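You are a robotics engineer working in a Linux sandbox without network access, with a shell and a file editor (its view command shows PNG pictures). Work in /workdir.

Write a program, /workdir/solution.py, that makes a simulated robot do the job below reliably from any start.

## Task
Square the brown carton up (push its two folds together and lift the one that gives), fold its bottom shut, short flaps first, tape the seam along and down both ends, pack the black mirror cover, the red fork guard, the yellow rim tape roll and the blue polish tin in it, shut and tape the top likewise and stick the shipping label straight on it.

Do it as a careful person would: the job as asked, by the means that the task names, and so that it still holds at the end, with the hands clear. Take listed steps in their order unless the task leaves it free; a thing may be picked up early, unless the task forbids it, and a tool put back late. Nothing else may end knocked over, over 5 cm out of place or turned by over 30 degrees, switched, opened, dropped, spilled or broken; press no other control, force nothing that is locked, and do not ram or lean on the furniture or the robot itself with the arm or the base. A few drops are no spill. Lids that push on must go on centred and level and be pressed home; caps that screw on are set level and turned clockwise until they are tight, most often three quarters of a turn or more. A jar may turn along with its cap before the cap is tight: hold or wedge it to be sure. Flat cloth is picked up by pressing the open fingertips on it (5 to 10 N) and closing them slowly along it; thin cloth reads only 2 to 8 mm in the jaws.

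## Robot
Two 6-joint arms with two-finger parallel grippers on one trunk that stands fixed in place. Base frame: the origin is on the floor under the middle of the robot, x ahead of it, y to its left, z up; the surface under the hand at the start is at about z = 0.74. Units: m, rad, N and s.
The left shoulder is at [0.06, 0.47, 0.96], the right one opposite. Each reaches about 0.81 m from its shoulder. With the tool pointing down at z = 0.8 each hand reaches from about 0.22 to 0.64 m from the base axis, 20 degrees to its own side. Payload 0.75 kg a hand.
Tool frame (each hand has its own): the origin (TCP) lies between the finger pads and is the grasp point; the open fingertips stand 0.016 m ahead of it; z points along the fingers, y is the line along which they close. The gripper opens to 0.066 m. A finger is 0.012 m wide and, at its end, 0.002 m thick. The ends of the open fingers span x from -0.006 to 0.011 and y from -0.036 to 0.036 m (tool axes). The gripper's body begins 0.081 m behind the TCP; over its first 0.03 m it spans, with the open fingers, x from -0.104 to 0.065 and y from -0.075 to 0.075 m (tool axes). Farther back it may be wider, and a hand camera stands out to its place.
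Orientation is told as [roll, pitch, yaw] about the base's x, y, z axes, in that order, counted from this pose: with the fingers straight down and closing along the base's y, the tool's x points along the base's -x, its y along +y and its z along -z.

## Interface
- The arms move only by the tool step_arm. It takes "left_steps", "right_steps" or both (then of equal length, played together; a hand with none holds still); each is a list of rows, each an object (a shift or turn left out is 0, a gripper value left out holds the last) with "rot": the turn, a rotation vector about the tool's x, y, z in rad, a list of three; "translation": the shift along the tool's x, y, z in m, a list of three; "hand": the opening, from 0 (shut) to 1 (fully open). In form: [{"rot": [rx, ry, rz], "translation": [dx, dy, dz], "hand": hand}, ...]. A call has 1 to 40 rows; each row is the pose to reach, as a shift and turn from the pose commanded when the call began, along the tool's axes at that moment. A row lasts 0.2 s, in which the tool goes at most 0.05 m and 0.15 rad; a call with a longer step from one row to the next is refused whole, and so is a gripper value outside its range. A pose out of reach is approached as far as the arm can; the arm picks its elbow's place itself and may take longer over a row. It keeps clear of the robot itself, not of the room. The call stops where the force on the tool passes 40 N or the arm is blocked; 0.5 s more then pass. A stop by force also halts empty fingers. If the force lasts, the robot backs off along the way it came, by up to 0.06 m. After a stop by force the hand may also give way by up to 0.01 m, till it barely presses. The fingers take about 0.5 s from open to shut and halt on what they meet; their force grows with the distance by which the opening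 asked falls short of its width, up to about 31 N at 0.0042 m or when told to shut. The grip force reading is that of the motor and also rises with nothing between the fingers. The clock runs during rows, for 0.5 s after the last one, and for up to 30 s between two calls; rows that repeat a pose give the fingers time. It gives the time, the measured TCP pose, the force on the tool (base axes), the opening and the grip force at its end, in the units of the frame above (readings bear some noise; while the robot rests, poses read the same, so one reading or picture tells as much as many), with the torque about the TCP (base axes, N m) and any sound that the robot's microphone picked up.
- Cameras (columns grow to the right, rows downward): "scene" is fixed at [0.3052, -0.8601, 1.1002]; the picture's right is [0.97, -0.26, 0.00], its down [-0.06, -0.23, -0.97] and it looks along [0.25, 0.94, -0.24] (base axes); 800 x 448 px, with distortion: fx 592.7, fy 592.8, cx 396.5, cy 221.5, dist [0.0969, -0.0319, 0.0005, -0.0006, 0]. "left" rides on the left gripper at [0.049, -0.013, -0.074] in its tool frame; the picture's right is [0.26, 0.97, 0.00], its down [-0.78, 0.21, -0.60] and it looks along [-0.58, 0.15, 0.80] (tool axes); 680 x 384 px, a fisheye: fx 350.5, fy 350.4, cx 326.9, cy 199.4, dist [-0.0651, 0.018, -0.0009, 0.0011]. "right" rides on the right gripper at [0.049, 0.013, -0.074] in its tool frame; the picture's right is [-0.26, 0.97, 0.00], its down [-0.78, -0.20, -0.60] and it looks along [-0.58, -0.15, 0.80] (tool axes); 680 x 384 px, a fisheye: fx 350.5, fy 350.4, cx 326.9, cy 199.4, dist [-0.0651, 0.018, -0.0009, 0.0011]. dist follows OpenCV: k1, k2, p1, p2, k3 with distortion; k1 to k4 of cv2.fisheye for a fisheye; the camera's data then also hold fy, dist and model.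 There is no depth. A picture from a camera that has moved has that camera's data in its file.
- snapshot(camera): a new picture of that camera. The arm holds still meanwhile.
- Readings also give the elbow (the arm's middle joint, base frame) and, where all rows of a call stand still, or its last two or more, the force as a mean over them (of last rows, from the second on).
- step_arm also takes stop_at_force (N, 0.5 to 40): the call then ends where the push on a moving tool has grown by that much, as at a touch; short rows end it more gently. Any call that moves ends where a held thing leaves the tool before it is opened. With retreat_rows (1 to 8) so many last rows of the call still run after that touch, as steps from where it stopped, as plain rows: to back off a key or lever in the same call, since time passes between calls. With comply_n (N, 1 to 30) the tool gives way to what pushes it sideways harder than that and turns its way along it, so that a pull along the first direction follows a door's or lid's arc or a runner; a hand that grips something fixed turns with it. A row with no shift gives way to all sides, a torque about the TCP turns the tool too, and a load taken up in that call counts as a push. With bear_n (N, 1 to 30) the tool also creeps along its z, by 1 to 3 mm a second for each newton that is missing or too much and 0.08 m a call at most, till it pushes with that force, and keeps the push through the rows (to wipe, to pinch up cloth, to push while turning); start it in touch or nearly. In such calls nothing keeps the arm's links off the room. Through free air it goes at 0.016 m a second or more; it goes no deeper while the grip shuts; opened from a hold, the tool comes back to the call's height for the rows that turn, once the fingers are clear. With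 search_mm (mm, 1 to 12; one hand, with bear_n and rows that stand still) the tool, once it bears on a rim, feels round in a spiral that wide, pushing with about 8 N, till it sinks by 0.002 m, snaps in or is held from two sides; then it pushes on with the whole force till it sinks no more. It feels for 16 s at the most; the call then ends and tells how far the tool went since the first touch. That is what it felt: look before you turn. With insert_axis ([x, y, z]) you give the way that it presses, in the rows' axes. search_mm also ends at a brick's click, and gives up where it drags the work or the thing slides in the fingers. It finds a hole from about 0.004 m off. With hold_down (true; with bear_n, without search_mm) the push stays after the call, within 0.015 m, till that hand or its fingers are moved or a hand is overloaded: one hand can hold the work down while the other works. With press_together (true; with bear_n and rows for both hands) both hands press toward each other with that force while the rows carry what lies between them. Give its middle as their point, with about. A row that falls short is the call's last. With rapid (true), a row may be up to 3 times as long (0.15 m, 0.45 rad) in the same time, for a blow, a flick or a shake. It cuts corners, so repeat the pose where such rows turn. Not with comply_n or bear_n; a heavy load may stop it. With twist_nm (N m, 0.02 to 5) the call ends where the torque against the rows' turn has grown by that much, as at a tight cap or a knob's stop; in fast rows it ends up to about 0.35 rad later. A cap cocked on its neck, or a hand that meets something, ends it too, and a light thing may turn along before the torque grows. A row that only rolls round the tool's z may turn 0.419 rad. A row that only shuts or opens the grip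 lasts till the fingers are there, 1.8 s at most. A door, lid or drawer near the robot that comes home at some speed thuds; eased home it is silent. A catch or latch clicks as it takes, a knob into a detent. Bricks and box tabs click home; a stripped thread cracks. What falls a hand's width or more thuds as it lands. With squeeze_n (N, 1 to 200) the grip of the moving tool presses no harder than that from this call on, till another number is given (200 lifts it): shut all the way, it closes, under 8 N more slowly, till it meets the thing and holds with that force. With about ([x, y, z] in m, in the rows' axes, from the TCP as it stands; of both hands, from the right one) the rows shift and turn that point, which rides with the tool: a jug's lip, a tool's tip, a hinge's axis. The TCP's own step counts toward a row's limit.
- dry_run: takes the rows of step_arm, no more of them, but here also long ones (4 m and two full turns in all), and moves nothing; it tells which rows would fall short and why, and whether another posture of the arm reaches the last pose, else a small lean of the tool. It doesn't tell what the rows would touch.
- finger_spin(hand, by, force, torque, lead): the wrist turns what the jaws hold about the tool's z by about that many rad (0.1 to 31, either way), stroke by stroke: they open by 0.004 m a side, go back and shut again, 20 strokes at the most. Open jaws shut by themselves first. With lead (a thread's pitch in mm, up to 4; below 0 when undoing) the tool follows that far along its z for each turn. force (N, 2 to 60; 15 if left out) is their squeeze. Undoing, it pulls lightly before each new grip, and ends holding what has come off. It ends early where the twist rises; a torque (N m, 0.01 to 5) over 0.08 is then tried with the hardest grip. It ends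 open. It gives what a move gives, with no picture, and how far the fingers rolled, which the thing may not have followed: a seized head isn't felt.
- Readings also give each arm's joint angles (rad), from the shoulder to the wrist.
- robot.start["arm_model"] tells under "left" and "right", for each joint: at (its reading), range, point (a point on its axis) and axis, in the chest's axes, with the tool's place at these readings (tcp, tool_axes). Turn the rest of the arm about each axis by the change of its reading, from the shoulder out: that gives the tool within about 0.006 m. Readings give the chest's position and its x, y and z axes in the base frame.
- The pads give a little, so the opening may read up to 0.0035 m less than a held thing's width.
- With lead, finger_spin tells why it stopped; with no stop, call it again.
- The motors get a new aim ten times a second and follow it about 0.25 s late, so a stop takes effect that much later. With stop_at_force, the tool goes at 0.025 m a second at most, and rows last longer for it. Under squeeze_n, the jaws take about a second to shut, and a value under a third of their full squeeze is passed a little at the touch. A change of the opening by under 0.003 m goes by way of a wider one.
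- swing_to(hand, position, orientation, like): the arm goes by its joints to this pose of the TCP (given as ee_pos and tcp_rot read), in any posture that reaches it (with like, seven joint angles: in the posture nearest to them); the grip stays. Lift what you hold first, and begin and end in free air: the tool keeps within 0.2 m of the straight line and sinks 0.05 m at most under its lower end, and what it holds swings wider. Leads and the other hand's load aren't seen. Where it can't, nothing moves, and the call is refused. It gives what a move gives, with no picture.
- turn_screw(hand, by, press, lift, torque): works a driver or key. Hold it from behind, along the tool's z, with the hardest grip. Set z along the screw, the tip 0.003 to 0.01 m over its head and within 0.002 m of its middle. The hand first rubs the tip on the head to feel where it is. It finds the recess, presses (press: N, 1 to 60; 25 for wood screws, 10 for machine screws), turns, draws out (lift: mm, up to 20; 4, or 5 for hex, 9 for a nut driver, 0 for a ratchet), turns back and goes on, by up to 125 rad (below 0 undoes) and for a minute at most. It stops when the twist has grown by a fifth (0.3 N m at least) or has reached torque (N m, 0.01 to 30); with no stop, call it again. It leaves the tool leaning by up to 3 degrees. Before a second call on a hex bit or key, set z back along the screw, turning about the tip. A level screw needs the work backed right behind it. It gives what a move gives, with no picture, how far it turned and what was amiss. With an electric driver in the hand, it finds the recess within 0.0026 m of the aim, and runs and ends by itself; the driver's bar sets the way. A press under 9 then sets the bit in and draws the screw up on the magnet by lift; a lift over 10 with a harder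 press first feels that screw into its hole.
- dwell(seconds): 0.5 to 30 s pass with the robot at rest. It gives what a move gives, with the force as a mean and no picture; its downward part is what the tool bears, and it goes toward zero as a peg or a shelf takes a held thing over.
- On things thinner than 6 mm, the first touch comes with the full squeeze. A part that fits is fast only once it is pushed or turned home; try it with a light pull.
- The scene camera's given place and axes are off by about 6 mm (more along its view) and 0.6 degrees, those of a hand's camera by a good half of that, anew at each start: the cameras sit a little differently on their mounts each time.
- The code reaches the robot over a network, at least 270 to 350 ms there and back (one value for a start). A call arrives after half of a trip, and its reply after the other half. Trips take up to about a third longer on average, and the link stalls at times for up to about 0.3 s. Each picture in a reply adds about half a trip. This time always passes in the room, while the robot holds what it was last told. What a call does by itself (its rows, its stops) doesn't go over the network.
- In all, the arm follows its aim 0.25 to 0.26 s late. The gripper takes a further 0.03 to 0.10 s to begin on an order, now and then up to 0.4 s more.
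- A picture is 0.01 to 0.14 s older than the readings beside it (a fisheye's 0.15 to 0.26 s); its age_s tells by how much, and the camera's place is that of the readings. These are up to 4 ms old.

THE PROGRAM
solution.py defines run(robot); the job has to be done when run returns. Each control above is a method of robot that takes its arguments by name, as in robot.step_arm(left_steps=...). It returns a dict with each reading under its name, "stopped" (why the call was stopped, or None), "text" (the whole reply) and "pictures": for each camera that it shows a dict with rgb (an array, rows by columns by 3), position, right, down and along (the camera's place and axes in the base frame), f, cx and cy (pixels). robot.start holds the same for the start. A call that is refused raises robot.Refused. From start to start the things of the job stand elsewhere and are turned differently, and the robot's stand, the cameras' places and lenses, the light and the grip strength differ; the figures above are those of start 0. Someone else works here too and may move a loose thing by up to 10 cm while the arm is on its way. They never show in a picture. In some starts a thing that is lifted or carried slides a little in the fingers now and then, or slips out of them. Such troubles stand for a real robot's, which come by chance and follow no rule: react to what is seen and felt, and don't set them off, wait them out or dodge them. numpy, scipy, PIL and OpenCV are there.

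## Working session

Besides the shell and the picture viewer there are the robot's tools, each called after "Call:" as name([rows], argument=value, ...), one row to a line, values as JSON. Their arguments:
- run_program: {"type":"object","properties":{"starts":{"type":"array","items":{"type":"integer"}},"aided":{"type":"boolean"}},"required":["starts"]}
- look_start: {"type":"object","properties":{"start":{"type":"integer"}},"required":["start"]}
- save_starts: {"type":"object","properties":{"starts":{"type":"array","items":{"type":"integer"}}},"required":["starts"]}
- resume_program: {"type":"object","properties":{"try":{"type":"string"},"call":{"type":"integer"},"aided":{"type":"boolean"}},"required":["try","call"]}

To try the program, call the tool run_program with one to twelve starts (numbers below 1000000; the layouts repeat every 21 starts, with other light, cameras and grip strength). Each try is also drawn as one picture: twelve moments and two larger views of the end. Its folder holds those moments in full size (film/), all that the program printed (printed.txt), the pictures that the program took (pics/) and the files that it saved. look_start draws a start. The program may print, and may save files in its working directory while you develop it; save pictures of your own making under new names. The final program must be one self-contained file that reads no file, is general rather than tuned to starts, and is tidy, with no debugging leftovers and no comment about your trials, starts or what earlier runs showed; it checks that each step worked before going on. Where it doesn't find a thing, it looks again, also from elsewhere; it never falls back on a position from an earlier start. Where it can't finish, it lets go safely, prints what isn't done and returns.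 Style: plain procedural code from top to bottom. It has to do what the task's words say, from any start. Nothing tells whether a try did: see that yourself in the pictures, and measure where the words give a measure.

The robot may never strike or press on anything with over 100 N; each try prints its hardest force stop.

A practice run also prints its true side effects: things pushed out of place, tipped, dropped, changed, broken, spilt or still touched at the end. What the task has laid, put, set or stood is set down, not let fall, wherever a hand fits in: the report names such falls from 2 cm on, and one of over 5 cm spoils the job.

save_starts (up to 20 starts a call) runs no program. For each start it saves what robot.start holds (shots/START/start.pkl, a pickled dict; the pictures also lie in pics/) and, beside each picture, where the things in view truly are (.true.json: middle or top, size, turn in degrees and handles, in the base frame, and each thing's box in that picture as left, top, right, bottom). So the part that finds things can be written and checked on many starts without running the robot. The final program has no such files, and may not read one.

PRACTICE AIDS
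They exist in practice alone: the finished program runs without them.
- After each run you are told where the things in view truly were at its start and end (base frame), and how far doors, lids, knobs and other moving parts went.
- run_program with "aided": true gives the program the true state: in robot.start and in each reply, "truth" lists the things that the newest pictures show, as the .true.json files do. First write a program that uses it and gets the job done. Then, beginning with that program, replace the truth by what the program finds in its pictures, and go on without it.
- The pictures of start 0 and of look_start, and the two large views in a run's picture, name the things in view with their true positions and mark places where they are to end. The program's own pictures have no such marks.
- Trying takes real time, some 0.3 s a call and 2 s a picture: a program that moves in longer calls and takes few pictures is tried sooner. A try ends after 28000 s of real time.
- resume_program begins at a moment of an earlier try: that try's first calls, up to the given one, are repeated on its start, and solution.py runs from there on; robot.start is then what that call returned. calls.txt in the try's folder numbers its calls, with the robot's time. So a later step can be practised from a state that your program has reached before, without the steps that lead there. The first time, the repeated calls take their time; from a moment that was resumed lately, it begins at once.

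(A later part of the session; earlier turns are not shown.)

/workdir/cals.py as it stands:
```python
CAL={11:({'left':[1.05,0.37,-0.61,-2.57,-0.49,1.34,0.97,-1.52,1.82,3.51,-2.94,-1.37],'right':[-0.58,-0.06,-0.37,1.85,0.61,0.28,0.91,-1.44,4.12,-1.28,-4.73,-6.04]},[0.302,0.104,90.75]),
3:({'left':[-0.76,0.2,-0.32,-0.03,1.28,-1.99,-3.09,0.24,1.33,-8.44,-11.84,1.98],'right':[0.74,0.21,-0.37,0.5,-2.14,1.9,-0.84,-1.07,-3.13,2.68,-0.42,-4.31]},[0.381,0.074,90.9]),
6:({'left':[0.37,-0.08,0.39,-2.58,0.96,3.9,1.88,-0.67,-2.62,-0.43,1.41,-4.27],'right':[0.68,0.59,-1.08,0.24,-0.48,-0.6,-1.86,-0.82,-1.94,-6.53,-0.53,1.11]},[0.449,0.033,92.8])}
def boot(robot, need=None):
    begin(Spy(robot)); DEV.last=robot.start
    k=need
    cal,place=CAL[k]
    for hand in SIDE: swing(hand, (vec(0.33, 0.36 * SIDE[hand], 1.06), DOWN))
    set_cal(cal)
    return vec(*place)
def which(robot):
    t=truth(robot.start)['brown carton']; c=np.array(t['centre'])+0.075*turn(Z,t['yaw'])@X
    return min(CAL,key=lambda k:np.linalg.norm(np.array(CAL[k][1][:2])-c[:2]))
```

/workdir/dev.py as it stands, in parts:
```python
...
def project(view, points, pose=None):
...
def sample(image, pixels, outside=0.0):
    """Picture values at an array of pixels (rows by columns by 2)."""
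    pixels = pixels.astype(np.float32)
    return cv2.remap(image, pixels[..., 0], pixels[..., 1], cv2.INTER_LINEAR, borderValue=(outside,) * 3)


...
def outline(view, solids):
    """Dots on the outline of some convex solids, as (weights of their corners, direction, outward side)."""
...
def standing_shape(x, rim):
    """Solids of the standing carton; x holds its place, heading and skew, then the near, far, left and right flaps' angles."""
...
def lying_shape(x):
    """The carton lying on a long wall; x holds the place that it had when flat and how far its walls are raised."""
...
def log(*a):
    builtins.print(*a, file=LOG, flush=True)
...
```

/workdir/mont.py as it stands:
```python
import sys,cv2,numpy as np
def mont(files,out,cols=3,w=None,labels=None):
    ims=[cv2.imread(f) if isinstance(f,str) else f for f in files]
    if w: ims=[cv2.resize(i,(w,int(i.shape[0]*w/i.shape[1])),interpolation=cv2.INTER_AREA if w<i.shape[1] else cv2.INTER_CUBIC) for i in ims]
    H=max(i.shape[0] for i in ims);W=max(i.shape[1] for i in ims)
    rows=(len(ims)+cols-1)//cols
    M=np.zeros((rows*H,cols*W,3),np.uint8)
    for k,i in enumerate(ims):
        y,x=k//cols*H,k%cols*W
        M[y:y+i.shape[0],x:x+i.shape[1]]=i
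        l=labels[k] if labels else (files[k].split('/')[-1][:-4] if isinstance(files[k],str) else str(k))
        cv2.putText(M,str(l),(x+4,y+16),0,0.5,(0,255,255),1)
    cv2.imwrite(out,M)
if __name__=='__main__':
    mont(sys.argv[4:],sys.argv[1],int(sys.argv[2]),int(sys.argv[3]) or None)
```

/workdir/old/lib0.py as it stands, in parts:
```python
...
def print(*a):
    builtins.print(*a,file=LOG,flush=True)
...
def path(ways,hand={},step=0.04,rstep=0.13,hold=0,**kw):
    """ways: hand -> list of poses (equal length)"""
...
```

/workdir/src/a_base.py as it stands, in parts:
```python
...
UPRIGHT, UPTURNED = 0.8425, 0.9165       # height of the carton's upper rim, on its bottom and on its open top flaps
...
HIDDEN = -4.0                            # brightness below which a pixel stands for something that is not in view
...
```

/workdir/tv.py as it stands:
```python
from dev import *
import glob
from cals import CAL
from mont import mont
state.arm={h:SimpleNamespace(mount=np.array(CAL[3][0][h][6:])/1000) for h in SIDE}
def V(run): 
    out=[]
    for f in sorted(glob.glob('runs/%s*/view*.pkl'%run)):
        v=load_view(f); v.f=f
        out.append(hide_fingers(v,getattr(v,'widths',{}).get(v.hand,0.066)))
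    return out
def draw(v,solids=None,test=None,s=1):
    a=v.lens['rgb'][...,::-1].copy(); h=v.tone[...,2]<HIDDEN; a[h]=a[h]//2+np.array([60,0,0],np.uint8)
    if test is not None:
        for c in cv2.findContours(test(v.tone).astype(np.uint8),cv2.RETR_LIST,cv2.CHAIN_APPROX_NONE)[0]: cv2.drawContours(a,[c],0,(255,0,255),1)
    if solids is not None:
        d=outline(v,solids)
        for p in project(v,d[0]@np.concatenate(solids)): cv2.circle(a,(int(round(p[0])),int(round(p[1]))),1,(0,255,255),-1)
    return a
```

```bash
cd /workdir; for k in 0 4 11; do ./lg 230 055_start$k; done
```

```text
/workdir/runs/055_start0
    ~ #16 True L e[-1  1 -9] F[ 8 -9  2]
< #35 calibrate = [  0.45    0.061 109.704] | carton [0.426 0.128 0.742] y-71.0 t0, LW 2
< #35 choose_places = ([  0.37   0.06 100.  ], [  0.37  -0.01 155.  ]) 
> #35 t65 square_up
      < #40 fit_shape = ([  0.449   0.06  109.999   2.446], 0.792) 
    < #40 fit_lying = [  0.449   0.06  109.999   2.446] | carton [0.426 0.128 0.742] y-71.0 t0, RW 2
   !! #42 ['stopped in row 6 (right hand): the arm was blocked (hand on something outside); the commanded pose is now the measured one']
      ~ #42 False L e[0 0 0] F[2 0 1] R e[0 0 0] F[1 0 1]
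  < #42 stand_up = False 
  < #46 overbend = None 
    < #53 fit_shape = ([  0.339   0.044 264.089   1.554 -49.019  29.916   2.699 -52.051], 0.596) 
    < #53 fit_shape = ([  0.446  -0.003 287.987 -23.596  31.21    4.566  10.094 -25.452], 0.507) 
    < #58 fit_shape = ([  0.388   0.039 262.853  -1.337   4.471 -24.007 -50.441  10.322], 0.459) 
    < #58 fit_shape = ([  0.411   0.041 267.391   1.19  -35.118  27.308   0.     23.409], 0.675) 
  < #58 find_standing = box([0.411 0.041] a267.4 sk1.2 fl[-35  27   0  23]) | carton [0.39  0.127 0.837] y-96.0 t64, FBF 1, FTF 1, RBF 1
< #58 square_up = box([0.411 0.041] a267.4 sk1.2 fl[-35  27   0  23]) 
> #58 t0 turn_to
    < #70 fit_shape = ([  0.389   0.026 155.042  -7.917  -0.702   4.117  17.925   7.061], 0.392) 
    < #70 fit_shape = ([   0.434    0.076  174.732  -24.213  -41.958 -164.979   41.289   64.701], 0.661) 
  < #70 find_standing = box([0.434 0.076] a174.7 sk-24.2 fl[ -42 -165   41   65]) | carton [0.39  0.127 0.837] y-96.0 t64, FBF 1, FTF 1, RBF 1
    < #82 fit_shape = ([   0.382    0.029  136.648   -0.701    6.032 -169.804   26.222   44.888], 0.392) 
    < #82 fit_shape = ([   0.416    0.084  174.835   -2.658  -31.031 -172.672   45.015   83.958], 0.607) 
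  < #82 find_standing = box([0.416 0.084] a174.8 sk-2.7 fl[ -31 -173   45   84]) | carton [0.39  0.127 0.837] y-96.0 t64, FBF 1, FTF 1, RBF 1
    < #94 fit_shape = ([   0.364    0.002  164.839  -27.617  -16.714 -161.357   59.415   39.703], 0.388) 
    < #94 fit_shape = ([   0.431    0.077  174.555  -22.569  -35.023 -164.173   41.549   84.951], 0.611) 
  < #94 find_standing = box([0.431 0.077] a174.6 sk-22.6 fl[ -35 -164   42   85]) | carton [0.39  0.127 0.837] y-96.0 t64, FBF 1, FTF 1, RBF 1
> #94 t0 let_go
< #98 let_go = None 
Stopped: the carton could not be turned. Not done: folding the bottom, taping the bottom, packing, folding the top, taping the top, labelling.
/workdir/runs/055_start4
< #35 calibrate = [ 0.43   0.018 89.971] | carton [0.43  0.095 0.742] y-90.0 t0, RBF 0
< #35 choose_places = ([  0.37  -0.02 100.  ], [  0.37  -0.02 158.  ]) 
> #35 t62 square_up
      < #40 fit_shape = ([ 0.43   0.018 89.911  2.472], 0.780) 
    < #40 fit_lying = [ 0.43   0.018 89.911  2.472] | carton [0.43  0.095 0.742] y-90.0 t0, RW 2
      ~ #44 True L e[-3 -3 -1] F[1 2 1] R e[-5  6 -2] F[ 2 -1  1]
      ~ #45 True L e[-2 -4  2] F[-4  3  5] R e[-5  6  1] F[-4 -3  3]
  < #45 stand_up = True 
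  < #49 overbend = None 
    < #58 fit_shape = ([  0.367  -0.018 240.873  10.751  -2.901   2.175  -2.362   2.634], 0.865) 
  < #58 find_standing = box([ 0.367 -0.018] a240.9 sk10.8 fl[-3  2 -2  3]) | carton [0.294 0.008 0.866] y-119.0 t90, RW 98
< #58 square_up = box([ 0.367 -0.018] a240.9 sk10.8 fl[-3  2 -2  3]) 
> #58 t0 turn_to
    < #70 fit_shape = ([  0.362  -0.013 158.938   1.667  18.436   0.762  -0.952  -1.584], 0.899) 
  < #70 find_standing = box([ 0.362 -0.013] a158.9 sk1.7 fl[18  1 -1 -2]) | carton [0.388 0.061 0.866] y158.0 t90, FBF -1, RW 91
< #70 turn_to = box([ 0.362 -0.013] a158.9 sk1.7 fl[18  1 -1 -2]) 
> #70 t0 splay
    < #87 fit_shape = ([  0.367  -0.02  158.078   0.285  18.767   0.019 -34.035 -36.742], 0.885) 
  < #87 find_standing = box([ 0.367 -0.02 ] a158.1 sk0.3 fl[ 19   0 -34 -37]) | BBF -36, carton [0.395 0.052 0.866] y158.0 t90, FBF -37, RW 90
< #87 splay = box([ 0.367 -0.02 ] a158.1 sk0.3 fl[ 19   0 -34 -37]) 
> #87 t0 fold_flaps
      ~ #94 True L e[ 0 -1 -2] F[ 0  0 -3] R e[ 0  1 -9] F[ 0  0 -3]
  < #94 fold_short_flaps = True 
    < #100 fit_shape = ([  0.366  -0.022 158.104  -1.307  74.749  85.737 -34.161 -36.652], 0.910) 
  < #100 find_standing = box([ 0.366 -0.022] a158.1 sk-1.3 fl[ 75  86 -34 -37]) | BBF -36, carton [0.397 0.048 0.866] y158.0 t90, FBF -37, LBF 90, RBF 86, RW 88
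      ~ #104 True L e[ 34  38 -13] F[ 0 29  0] R e[  6 -20 -18] F[-11 -29  -2]
      ~ #105 True L e[ 5  5 -6] F[ 0  1 -2] R e[ 2 -1 -1] F[ 0 -1 -4]
  < #105 fold_long_flaps = False 
    < #110 fit_shape = ([  0.378   0.018 164.982   2.562  14.496  83.513 -33.062 -70.51 ], 0.580) 
    < #110 fit_shape = ([  0.378   0.02  164.185   3.444  55.249  83.121 -99.331 -19.801], 0.612) 
  < #110 find_standing = box([0.378 0.02 ] a164.2 sk3.4 fl[ 55  83 -99 -20]) | BBF -28, carton [0.421 0.085 0.849] y-106.0 t91, FBF -29, LTF 1, RBF 84, RW 89
  > #110 t0 splay
      < #130 fit_shape = ([  0.381  -0.001 169.071  -2.602   6.452  80.173 -46.897 -32.252], 0.620) 
    < #130 find_standing = box([ 0.381 -0.001] a169.1 sk-2.6 fl[  6  80 -47 -32]) | BBF -28, carton [0.413 0.068 0.849] y-102.0 t92, FBF -29, RBF 84, RW 87
      < #150 fit_shape = ([  0.375  -0.    169.533   1.506   7.135  80.15  -36.705 -40.46 ], 0.645) 
    < #150 find_standing = box([ 0.375 -0.   ] a169.5 sk1.5 fl[  7  80 -37 -40]) | BBF -28, carton [0.407 0.068 0.849] y-99.0 t93, FBF -29, RBF 84, RW 87
      < #170 fit_shape = ([  0.375  -0.    170.958   0.136   6.867  79.944 -37.383 -33.608], 0.682) 
    < #170 find_standing = box([ 0.375 -0.   ] a171.0 sk0.1 fl[  7  80 -37 -34]) | BBF -28, carton [0.407 0.068 0.849] y-99.0 t93, FBF -29, RBF 84, RW 87
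> #170 t0 let_go
< #174 let_go = None 
Stopped: the long flaps do not stay open. Not done: folding the bottom, taping the bottom, packing, folding the top, taping the top, labelling.
/workdir/runs/055_start11
    ~ #29 True R e[  0  -2 -10] F[ 0 -1 -2]
< #35 calibrate = [ 0.302  0.104 90.832] | carton [0.299 0.18  0.742] y-89.0 t0, LW 2
< #35 choose_places = ([ 0.36  0.02 90.  ], [  0.362  -0.02  158.   ]) 
> #35 t62 square_up
      < #40 fit_shape = ([ 0.302  0.104 90.722  2.494], 0.814) 
    < #40 fit_lying = [ 0.302  0.104 90.722  2.494] | carton [0.299 0.18  0.742] y-89.0 t0, RW 2
      ~ #42 True L e[-5 -8  1] F[-1  0  1] R e[-10  11   1] F[ 1 -1 -3]
      ~ #43 True L e[-3 -6  1] F[ 2 -1 -2] R e[-7  9  2] F[ 4  5 -2]
      ~ #44 True L e[-6 -7 -1] F[1 1 1] R e[-6  7  0] F[2 0 2]
      ~ #45 True L e[-5 -6  0] F[-3  2  3] R e[-6  6  0] F[-3 -2  2]
  < #45 stand_up = True 
      ~ #46 True L e[-5 -6  0] F[-4  2  3] R e[-7  5  0] F[-5 -2  2]
  < #49 overbend = None 
    < #58 fit_shape = ([  0.36   -0.021 220.641  44.933   8.15   11.889  10.424   5.351], 0.411) 
    < #58 fit_shape = ([  0.308  -0.01  182.686   2.034  11.241  -4.444  -0.019 -12.545], 0.407) 
    < #63 fit_shape = ([  0.33    0.019 228.806  15.796  10.275  -2.292  -8.937 -41.249], 0.350) 
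    < #63 fit_shape = ([  0.311  -0.011 180.799  -0.256   0.749  -8.092  18.8    24.349], 0.727) 
  < #63 find_standing = box([ 0.311 -0.011] a180.8 sk-0.3 fl[ 1 -8 19 24]) | LBF -1, LW 2
< #63 square_up = box([ 0.311 -0.011] a180.8 sk-0.3 fl[ 1 -8 19 24]) 
> #63 t0 turn_to
    < #75 fit_shape = ([  0.341  -0.016 181.667 -27.491  20.743 -32.637  -2.885  36.825], 0.586) 
    < #75 fit_shape = ([  0.308  -0.011 183.883  -2.716  23.329  -9.721 227.185  35.766], 0.365) 
    < #80 fit_shape = ([  0.311  -0.011 180.906  -0.263   0.836  -8.829  18.617  24.102], 0.724) 
  < #80 find_standing = box([ 0.311 -0.011] a180.9 sk-0.3 fl[ 1 -9 19 24]) | LBF -1, LW 2
    < #92 fit_shape = ([  0.342  -0.018 182.172 -29.072  18.776 -30.467  -4.803  37.3  ], 0.580) 
    < #92 fit_shape = ([  0.311  -0.009 183.409  -3.564  17.005  -6.566 -65.834  34.38 ], 0.527) 
    < #97 fit_shape = ([  0.311  -0.011 180.87   -0.087  39.679  -8.733  18.374  23.818], 0.727) 
  < #97 find_standing = box([ 0.311 -0.011] a180.9 sk-0.1 fl[40 -9 18 24]) | LBF -1, LW 2
    < #109 fit_shape = ([  0.335  -0.014 181.756 -22.465  38.667 -48.772   1.692  36.649], 0.512) 
    < #109 fit_shape = ([  0.31   -0.008 182.53   -2.428  50.202  -7.052  12.09   35.479], 0.424) 
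    < #114 fit_shape = ([  0.311  -0.011 180.581   0.159  47.603  -9.736  18.218  24.211], 0.679) 
  < #114 find_standing = box([ 0.311 -0.011] a180.6 sk0.2 fl[ 48 -10  18  24]) | LBF -1, LW 2
> #114 t0 let_go
< #118 let_go = None 
Stopped: the carton could not be turned. Not done: folding the bottom, taping the bottom, packing, folding the top, taping the top, labelling.
```

View /workdir/runs/055_start4/film.png

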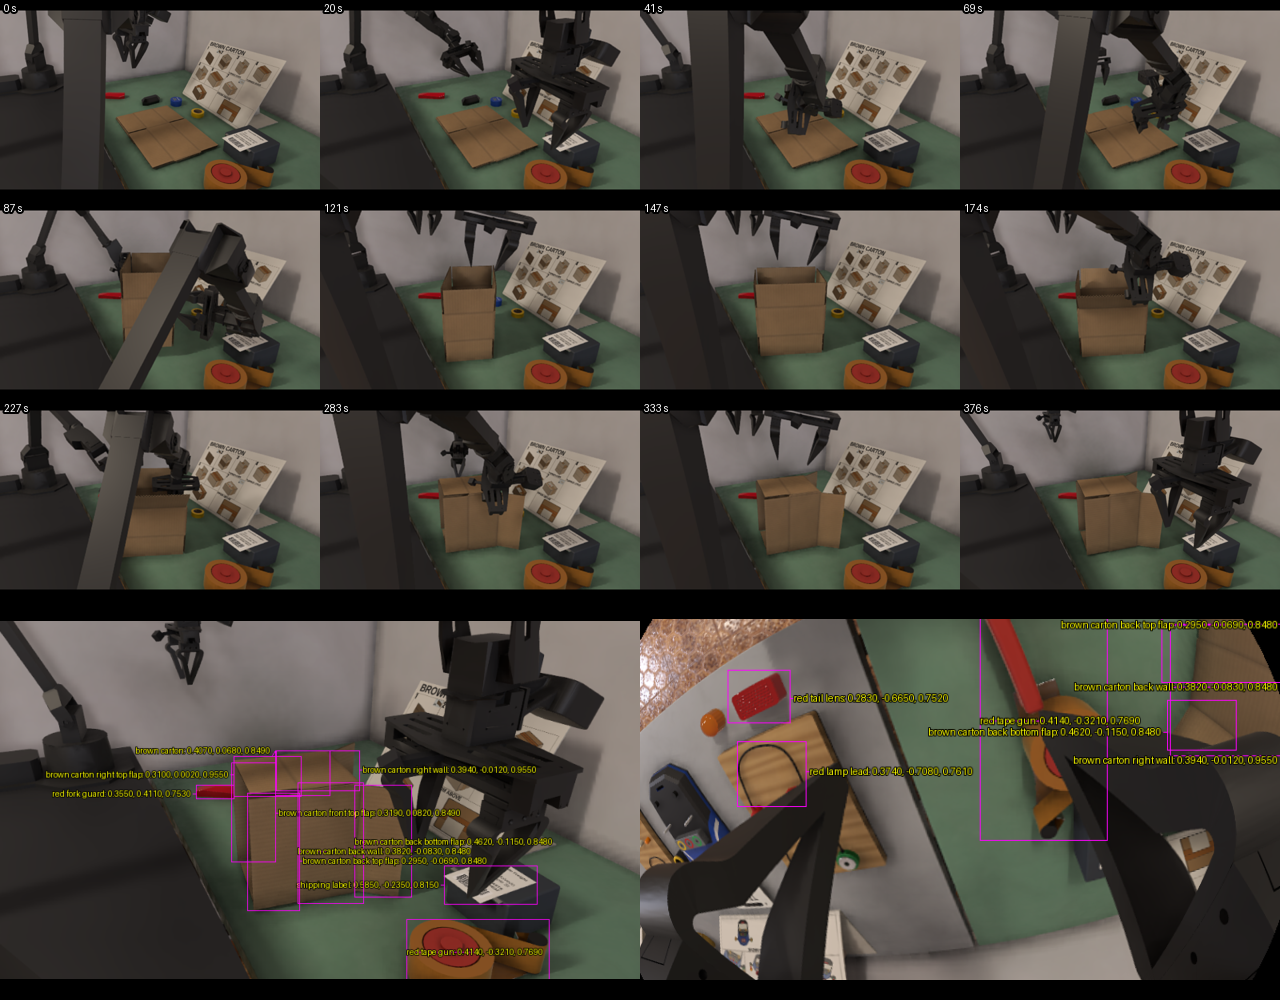

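```bash
cd /workdir; cat exp_topflaps.py; grep -n "def flap_pose\|def long_\|def lflap" -A10 ex_lib.py | head -50; python3 - <<'EOF'
import cv2,glob
from mont import mont
f=sorted(glob.glob('runs/055_start6/film/*')); print(f)
EOF
```

```text
def run(robot):
    resume(robot)
    c,d,n=upbox(); c[2]=0.8415
    def P(b,r=0.048,F=1,up=0*Z):
        F*=np.interp(b,[0,25,140],[1,3,3])
        return {'left':flap_pose(c+d*0.105+0.02*n+up,d,b,r,np.interp(b,[0,115,140],[45,50,63]),F),'right':side_pose(-1,c-d*0.105+0.02*n+up,-d,n,b,r+np.interp(b,[45,90],[0.012,0.006]),F)}
    for h in SIDE:
        L=[P(-15,0.055,up=0.05*Z,F=0)[h],P(0)[h],P(145)[h]]; log(room(h,L)[0]); swing(h,*L)
    W=('top flap','carton')
    G('near',P(-12,F=0),grip={'left':0,'right':0},what=W)
    G('30',P(0),P(15),P(30),pace=0.01,what=W)
    G('60',P(45),P(60),pace=0.01,what=W)
    G('90',P(75),P(90),pace=0.01,what=W)
    G('145',*[P(b) for b in np.linspace(90,145,5)],pace=0.01,what=W,rest=1)
    robot.dwell(seconds=30)
    G('back',*[P(b,F=0) for b in np.linspace(130,60,6)],pace=0.01,what=W,rest=1)
    go({h:[shifted(aim(h),0.1*Z)] for h,s in SIDE.items()}); snap(); show('up',W)
    c,d,n=upbox(); c[2]=0.8455
    def P(b,r=0.05,F=1,up=0*Z,out=0): return {h:flap_pose(c+s*n*(0.075+out)+up,s*n,b,r,45,F*np.interp(b,[-40,0,90],[1,4,4])) for h,s in SIDE.items()}
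    for h in SIDE: swing(h,P(-55,0.055,up=0.12*Z,F=0,out=0.05)[h],P(0)[h],P(90)[h])
    G('near',P(-55,0.055,F=0,out=0.05),P(-55,F=0),what=W)
    G('0',P(-40),P(-20),P(0),pace=0.01,what=W)
    G('30',P(15),P(30),pace=0.008,what=W)
    G('90',P(45),P(60),P(75),P(90),pace=0.008,what=W,rest=1)
    robot.dwell(seconds=30)
    G('back',*[P(b,F=0) for b in (75,60,45,30)],pace=0.01,what=W)
    go({h:[shifted(aim(h),s*0.03*n+0.08*Z)] for h,s in SIDE.items()}); snap(); show('up',W)
64:def flap_pose(H,out,beta,r,e,F=0):
65-    f=-out*cs(beta)[1]+Z*cs(beta)[0]; m=out*cs(beta)[0]+Z*cs(beta)[1]
66-    R=tool_axes(-out*cs(e)[0]-Z*cs(e)[1],out*cs(e)[1]-Z*cs(e)[0])
67-    x=0.0094 if beta>e else -0.001
68-    return (*placed(vec(x,0,0.016),R,H+(r+0.0094-x)*f+0.0035*m),-m*F)
69-def gun_fit():
70-    """gun frame in tool frame from truth -> sets GUN_TOOL"""
71-    global GUN_TOOL
72-    t=truth().get('red tape gun')
73-    if not t: log('no gun'); return
74-    p,R=where('right'); c=np.array(t['centre']); v=R.T@(c-np.array(t['handles'][0]))
['runs/055_start6/film/00_0s.png', 'runs/055_start6/film/01_20s.png', 'runs/055_start6/film/02_41s.png', 'runs/055_start6/film/03_69s.png', 'runs/055_start6/film/04_89s.png', 'runs/055_start6/film/05_123s.png', 'runs/055_start6/film/06_149s.png', 'runs/055_start6/film/07_178s.png', 'runs/055_start6/film/08_230s.png', 'runs/055_start6/film/09_286s.png', 'runs/055_start6/film/10_340s.png', 'runs/055_start6/film/11_387s.png']
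```

```bash
cd /workdir; python3 - <<'EOF'
import cv2,glob,numpy as np
from mont import mont
ims=[];L=[]
for r in ('055_start0','055_start11'):
    for f in sorted(glob.glob('runs/%s/pics/*'%r+'.png')):
        n=int(f.split('/')[-1].split('_')[0])
    fs=sorted(glob.glob('runs/%s/pics/*.png'%r))
    print([x.split('/')[-1] for x in fs][17:24])
    fm=sorted(glob.glob('runs/%s/film/*'%r))
    for x in fs[19:21]+fm[4:6]:
        im=cv2.imread(x); ims.append(cv2.resize(im,(680,384))); L.append(r+x.split('/')[-1])
mont(ims,'tmp/m1.png',2,None,L)
EOF
sed -n 39,47p runs/055_start0/calls.txt; cat exp_sq.py
```

```text
['040_right.png', '042_right.png', '049_left.png', '050_right.png', '068_left.png', '069_right.png', '073_left.png']
['040_right.png', '042_right.png', '049_left.png', '050_right.png', '073_left.png', '074_right.png', '079_left.png']
39 74.9 s snapshot
40 75.5 s snapshot
41 78.9 s step_arm
42 80.8 s step_arm
43 89.2 s step_arm
44 105.1 s dwell
45 108.7 s step_arm
46 109.9 s step_arm
47 112.5 s swing_to
def square(place):
    c=vec(place[0],place[1],TABLE); u=turn(Z,place[2])@X; n=turn(Z,-90)@u
    A=c+0.179*u; C=c-0.179*u
    def H(s,p,el,F=0*Z): return (*placed(vec(-0.001,0,0.016),tool_axes(-s*u*cs(el)[0]-Z*cs(el)[1],s*u),p),F)
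    a0=A+0.005*u+0.004*Z; c0=C+0.005*u+0.0075*Z
    go({'left':[H(1,a0+0.12*Z,67)],'right':[H(-1,c0-0.015*u+0.12*Z,62)]},{'left':0.75,'right':0.75})
    go({'left':[H(1,a0+0.02*Z,67)],'right':[H(-1,c0-0.015*u+0.02*Z,62)]}); show('hover',())
    go({'left':[H(1,a0,67,-2*Z)],'right':[H(-1,c0-0.015*u,62)]},pace=0.008); show('down',())
    go({'left':[H(1,a0,67,-2*Z),H(1,a0,67,-6*u-2*Z)],'right':[H(-1,c0,62),H(-1,c0,62,6*u)]},pace=0.008); snap(); show('squeeze')
    def st(t,load=1):
        B=c0-0.0075*Z+u*(0.15*max(cs(t)[0],0)+0.01*cs(t)[1])
        a=B+0.21*u+Z*np.interp(t,[15,30,70,105],[0.004,0.007,0.011,0.04]); k=B+0.15*(-cs(t)[0]*u+cs(t)[1]*Z)+0.002*Z
        F=unit(k-a)*min(16,4/cs(t)[1])*load
        return H(1,a,np.interp(t,[20,70,105],[67,48,25]),F-Z*np.interp(t,[10,30],[1,0])),H(-1,k,np.interp(t,[10,20,40,60,80,105],[62,66,76,83,89,92]),-F)
    def both(*ts,load=1):
        P=[st(t,load) for t in ts]
        go({'left':[p[0] for p in P],'right':[p[1] for p in P]},pace=0.012,rest=1); snap(); show('arc'+str(ts[-1]))
    both(8,15)
    both(20,30)
    both(40,50,60)
    both(70,80)
    both(90,100)
    both(105)
    both(95,85,75,load=0)
    state.robot.dwell(seconds=20); snap(); show('dwell')
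def gun(robot):
    g=vec(0.364,-0.271,0.769)+vec(0.0,0,0); a=turn(Z,10)@X; b=np.cross(Z,a)
    el=52
    Rt=tool_axes(vec(cs(el)[0],0,-cs(el)[1]),-X); pt=vec(-0.036,-0.015,-0.003)
    def tool(Rg,o): return o+Rg@pt,Rg@Rt
    Rg=np.column_stack([a,b,Z]); P=tool(Rg,g)
    move('right',shifted(P,0.12*Z),grip=1); move('right',P,pace=0.015); snap(); show('down',('gun',),'r')
    set_grip('right',0); snap(); show('grip',('gun',),'r')
    move('right',(*shifted(P,0.15*Z),3*Z),pace=0.015,rest=3); look('right'); snap(); show('lift',('gun',),'r'); log(truth().get('red tape gun'))
    RL=tool_axes(vec(0,-cs(60)[0],-cs(60)[1]),Y); pl=placed(vec(0.0094,0,0.016),RL,vec(0.37,0.19,0.749))
    move('left',shifted(pl,0.08*Z),grip=1); move('left',(*pl,-8*Z),pace=0.015)
    roller=vec(0.150,-0.044,0)
    def work(x,z,al,F=0*Z):
        aa=vec(cs(al)[1],0,-cs(al)[0]); Rg=np.column_stack([aa,np.cross(-Y,aa),-Y])
        return (*tool(Rg,vec(x,0.02,z+0.012)-Rg@roller),F+3*Z)
    def step(tag,*P,pace=0.01):
        move('right',*P,pace=pace,rest=2); look('left'); snap(); show(tag,('gun','carton'),'r'); log('    ',truth().get('red tape gun',{}).get('handles'),state.reply['right_moment'])
    step('over',work(0.47,0.85,30),pace=0.02)
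    step('near',work(0.47,0.77,30))
    step('press',work(0.47,0.752,30,-6*Z))
    step('drag',work(0.42,0.752,30,-6*Z))
    step('drag',work(0.36,0.752,30,-6*Z))
    step('lift',work(0.33,0.78,30))
    step('tilt',work(0.33,0.78,-10))
    step('tilt',work(0.32,0.765,-35))
    step('away',work(0.30,0.85,-20))
def run(robot):
    k=which(robot); place=boot(robot,k)
    if k==6: square(place)
    else: gun(robot)
```

View /workdir/tmp/m1.png

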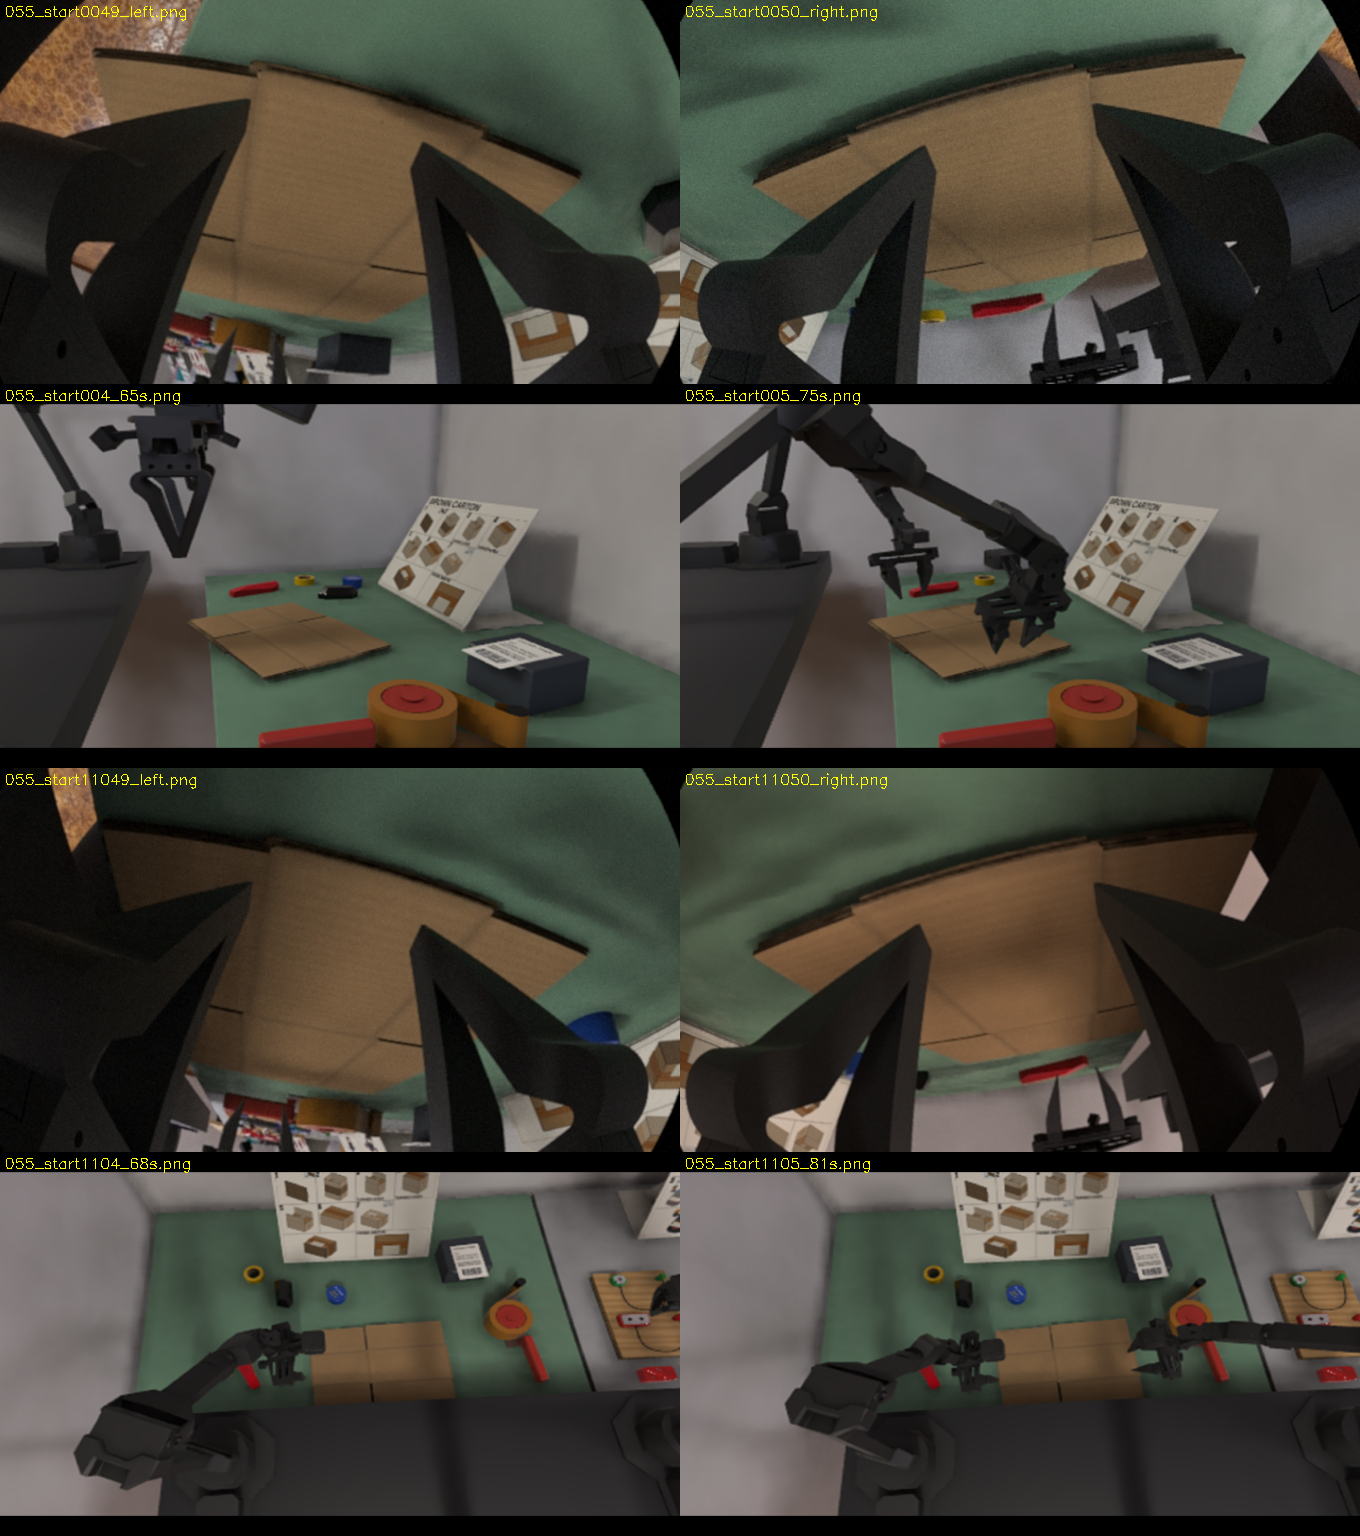

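```bash
cd /workdir; cat > tmp/t6.py <<'EOF'
import sys,re; sys.path.insert(0,'/workdir')
from tv import *
def agreement(views,solids,test):
    good=bad=tot=0
    for v in views:
        w,along,out=outline(v,solids); pts=w@np.concatenate(solids)
        mid=project(v,pts); nrm=project(v,pts+out*1e-4)-mid; nrm/=np.linalg.norm(nrm,axis=1,keepdims=True)
        inside,outside=sample(v.tone,np.array([mid-4*nrm,mid+4*nrm]),-9.0)
        g=test(inside)&~test(outside)&(outside[:,2]>HIDDEN)
        b=test(outside)|(~test(inside)&(inside[:,2]>-0.7))
        good+=g.sum(); bad+=b.sum(); tot+=len(g)
    return good/(good+bad+1e-9),good/tot
for r in ('054_start3','055_start0','055_start4','055_start6','055_start11'):
    vs={int(v.f[-7:-4]):v for v in V(r)}
    for l in open('runs/%s/log.txt'%r):
        m=re.search(r'#(\d+) fit_shape = \(\[(.*)\], ([\d.]+)',l)
        if m:
            n=int(m[1]); x=np.array(m[2].split(),float); views=[vs[n-1],vs[n]]
            s=standing_shape(x,UPTURNED) if len(x)==8 else lying_shape(x)
            print(r,n,x.round(2),m[3],'-> %.2f %.2f'%agreement(views,s,is_carton))
EOF
python3 tmp/t6.py 2>&1 | sed 's/  */ /g' | cut -c1-200 | awk '{print $1,$2,$(NF-3),$(NF-2),$(NF-1),$NF}' | paste - - -
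```

```text
054_start3 40 0.807 -> 0.87 0.40	054_start3 57 0.793 -> 0.88 0.69	054_start3 69 0.921 -> 0.94 0.66
054_start3 81 0.908 -> 0.94 0.65	054_start3 91 0.820 -> 0.90 0.68	055_start0 40 0.792 -> 0.93 0.42
055_start0 53 0.596 -> 0.35 0.27	055_start0 53 0.507 -> 0.19 0.16	055_start0 58 0.459 -> 0.28 0.20
055_start0 58 0.675 -> 0.33 0.24	055_start0 70 0.392 -> 0.16 0.11	055_start0 70 0.661 -> 0.39 0.33
055_start0 82 0.392 -> 0.18 0.14	055_start0 82 0.607 -> 0.41 0.35	055_start0 94 0.388 -> 0.15 0.10
055_start0 94 0.611 -> 0.36 0.31	055_start4 40 0.780 -> 0.93 0.45	055_start4 58 0.865 -> 0.92 0.71
055_start4 70 0.899 -> 0.81 0.62	055_start4 87 0.885 -> 0.79 0.60	055_start4 100 0.910 -> 0.90 0.67
055_start4 110 0.580 -> 0.53 0.40	055_start4 110 0.612 -> 0.59 0.47	055_start4 130 0.620 -> 0.53 0.40
055_start4 150 0.645 -> 0.54 0.39	055_start4 170 0.682 -> 0.53 0.39	055_start6 40 0.784 -> 0.91 0.40
055_start6 58 0.856 -> 0.94 0.75	055_start6 70 0.907 -> 0.86 0.68	055_start6 87 0.891 -> 0.79 0.63
055_start6 100 0.915 -> 0.89 0.68	055_start6 110 0.552 -> 0.45 0.34	055_start6 110 0.668 -> 0.50 0.37
055_start6 129 0.720 -> 0.45 0.38	055_start6 151 0.575 -> 0.46 0.36	055_start6 151 0.692 -> 0.52 0.43
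055_start6 172 0.579 -> 0.50 0.42	055_start6 172 0.680 -> 0.59 0.50	055_start11 40 0.814 -> 0.88 0.42
055_start11 58 0.411 -> 0.15 0.11	055_start11 58 0.407 -> 0.23 0.14	055_start11 63 0.350 -> 0.13 0.11
055_start11 63 0.727 -> 0.31 0.26	055_start11 75 0.586 -> 0.25 0.17	055_start11 75 0.365 -> 0.25 0.15
055_start11 80 0.724 -> 0.31 0.26	055_start11 92 0.580 -> 0.26 0.18	055_start11 92 0.527 -> 0.27 0.16
055_start11 97 0.727 -> 0.33 0.28	055_start11 109 0.512 -> 0.24 0.17	055_start11 109 0.424 -> 0.21 0.14
055_start11 114 0.679 -> 0.32 0.27		
```

```bash
cd /workdir; cat > tmp/t7.py <<'EOF'
import sys,re; sys.path.insert(0,'/workdir')
from tv import *
r,n=sys.argv[1],int(sys.argv[2]); rim=UPRIGHT if len(sys.argv)>3 else UPTURNED
vs={int(v.f[-7:-4]):v for v in V(r)}
for l in open(glob.glob('runs/%s*/log.txt'%r)[0]):
    m=re.search(r'#(\d+) fit_shape = \(\[(.*)\], ([\d.]+)',l)
    if m and int(m[1])==n:
        x=np.array(m[2].split(),float)
        s=standing_shape(x,rim) if len(x)==8 else lying_shape(x)
        mont([draw(vs[k],s,is_carton) for k in (n-1,n)],'tmp/m1.png',2,None,None)
EOF
python3 tmp/t7.py 055_start4 87
```

```text
(no output)
```

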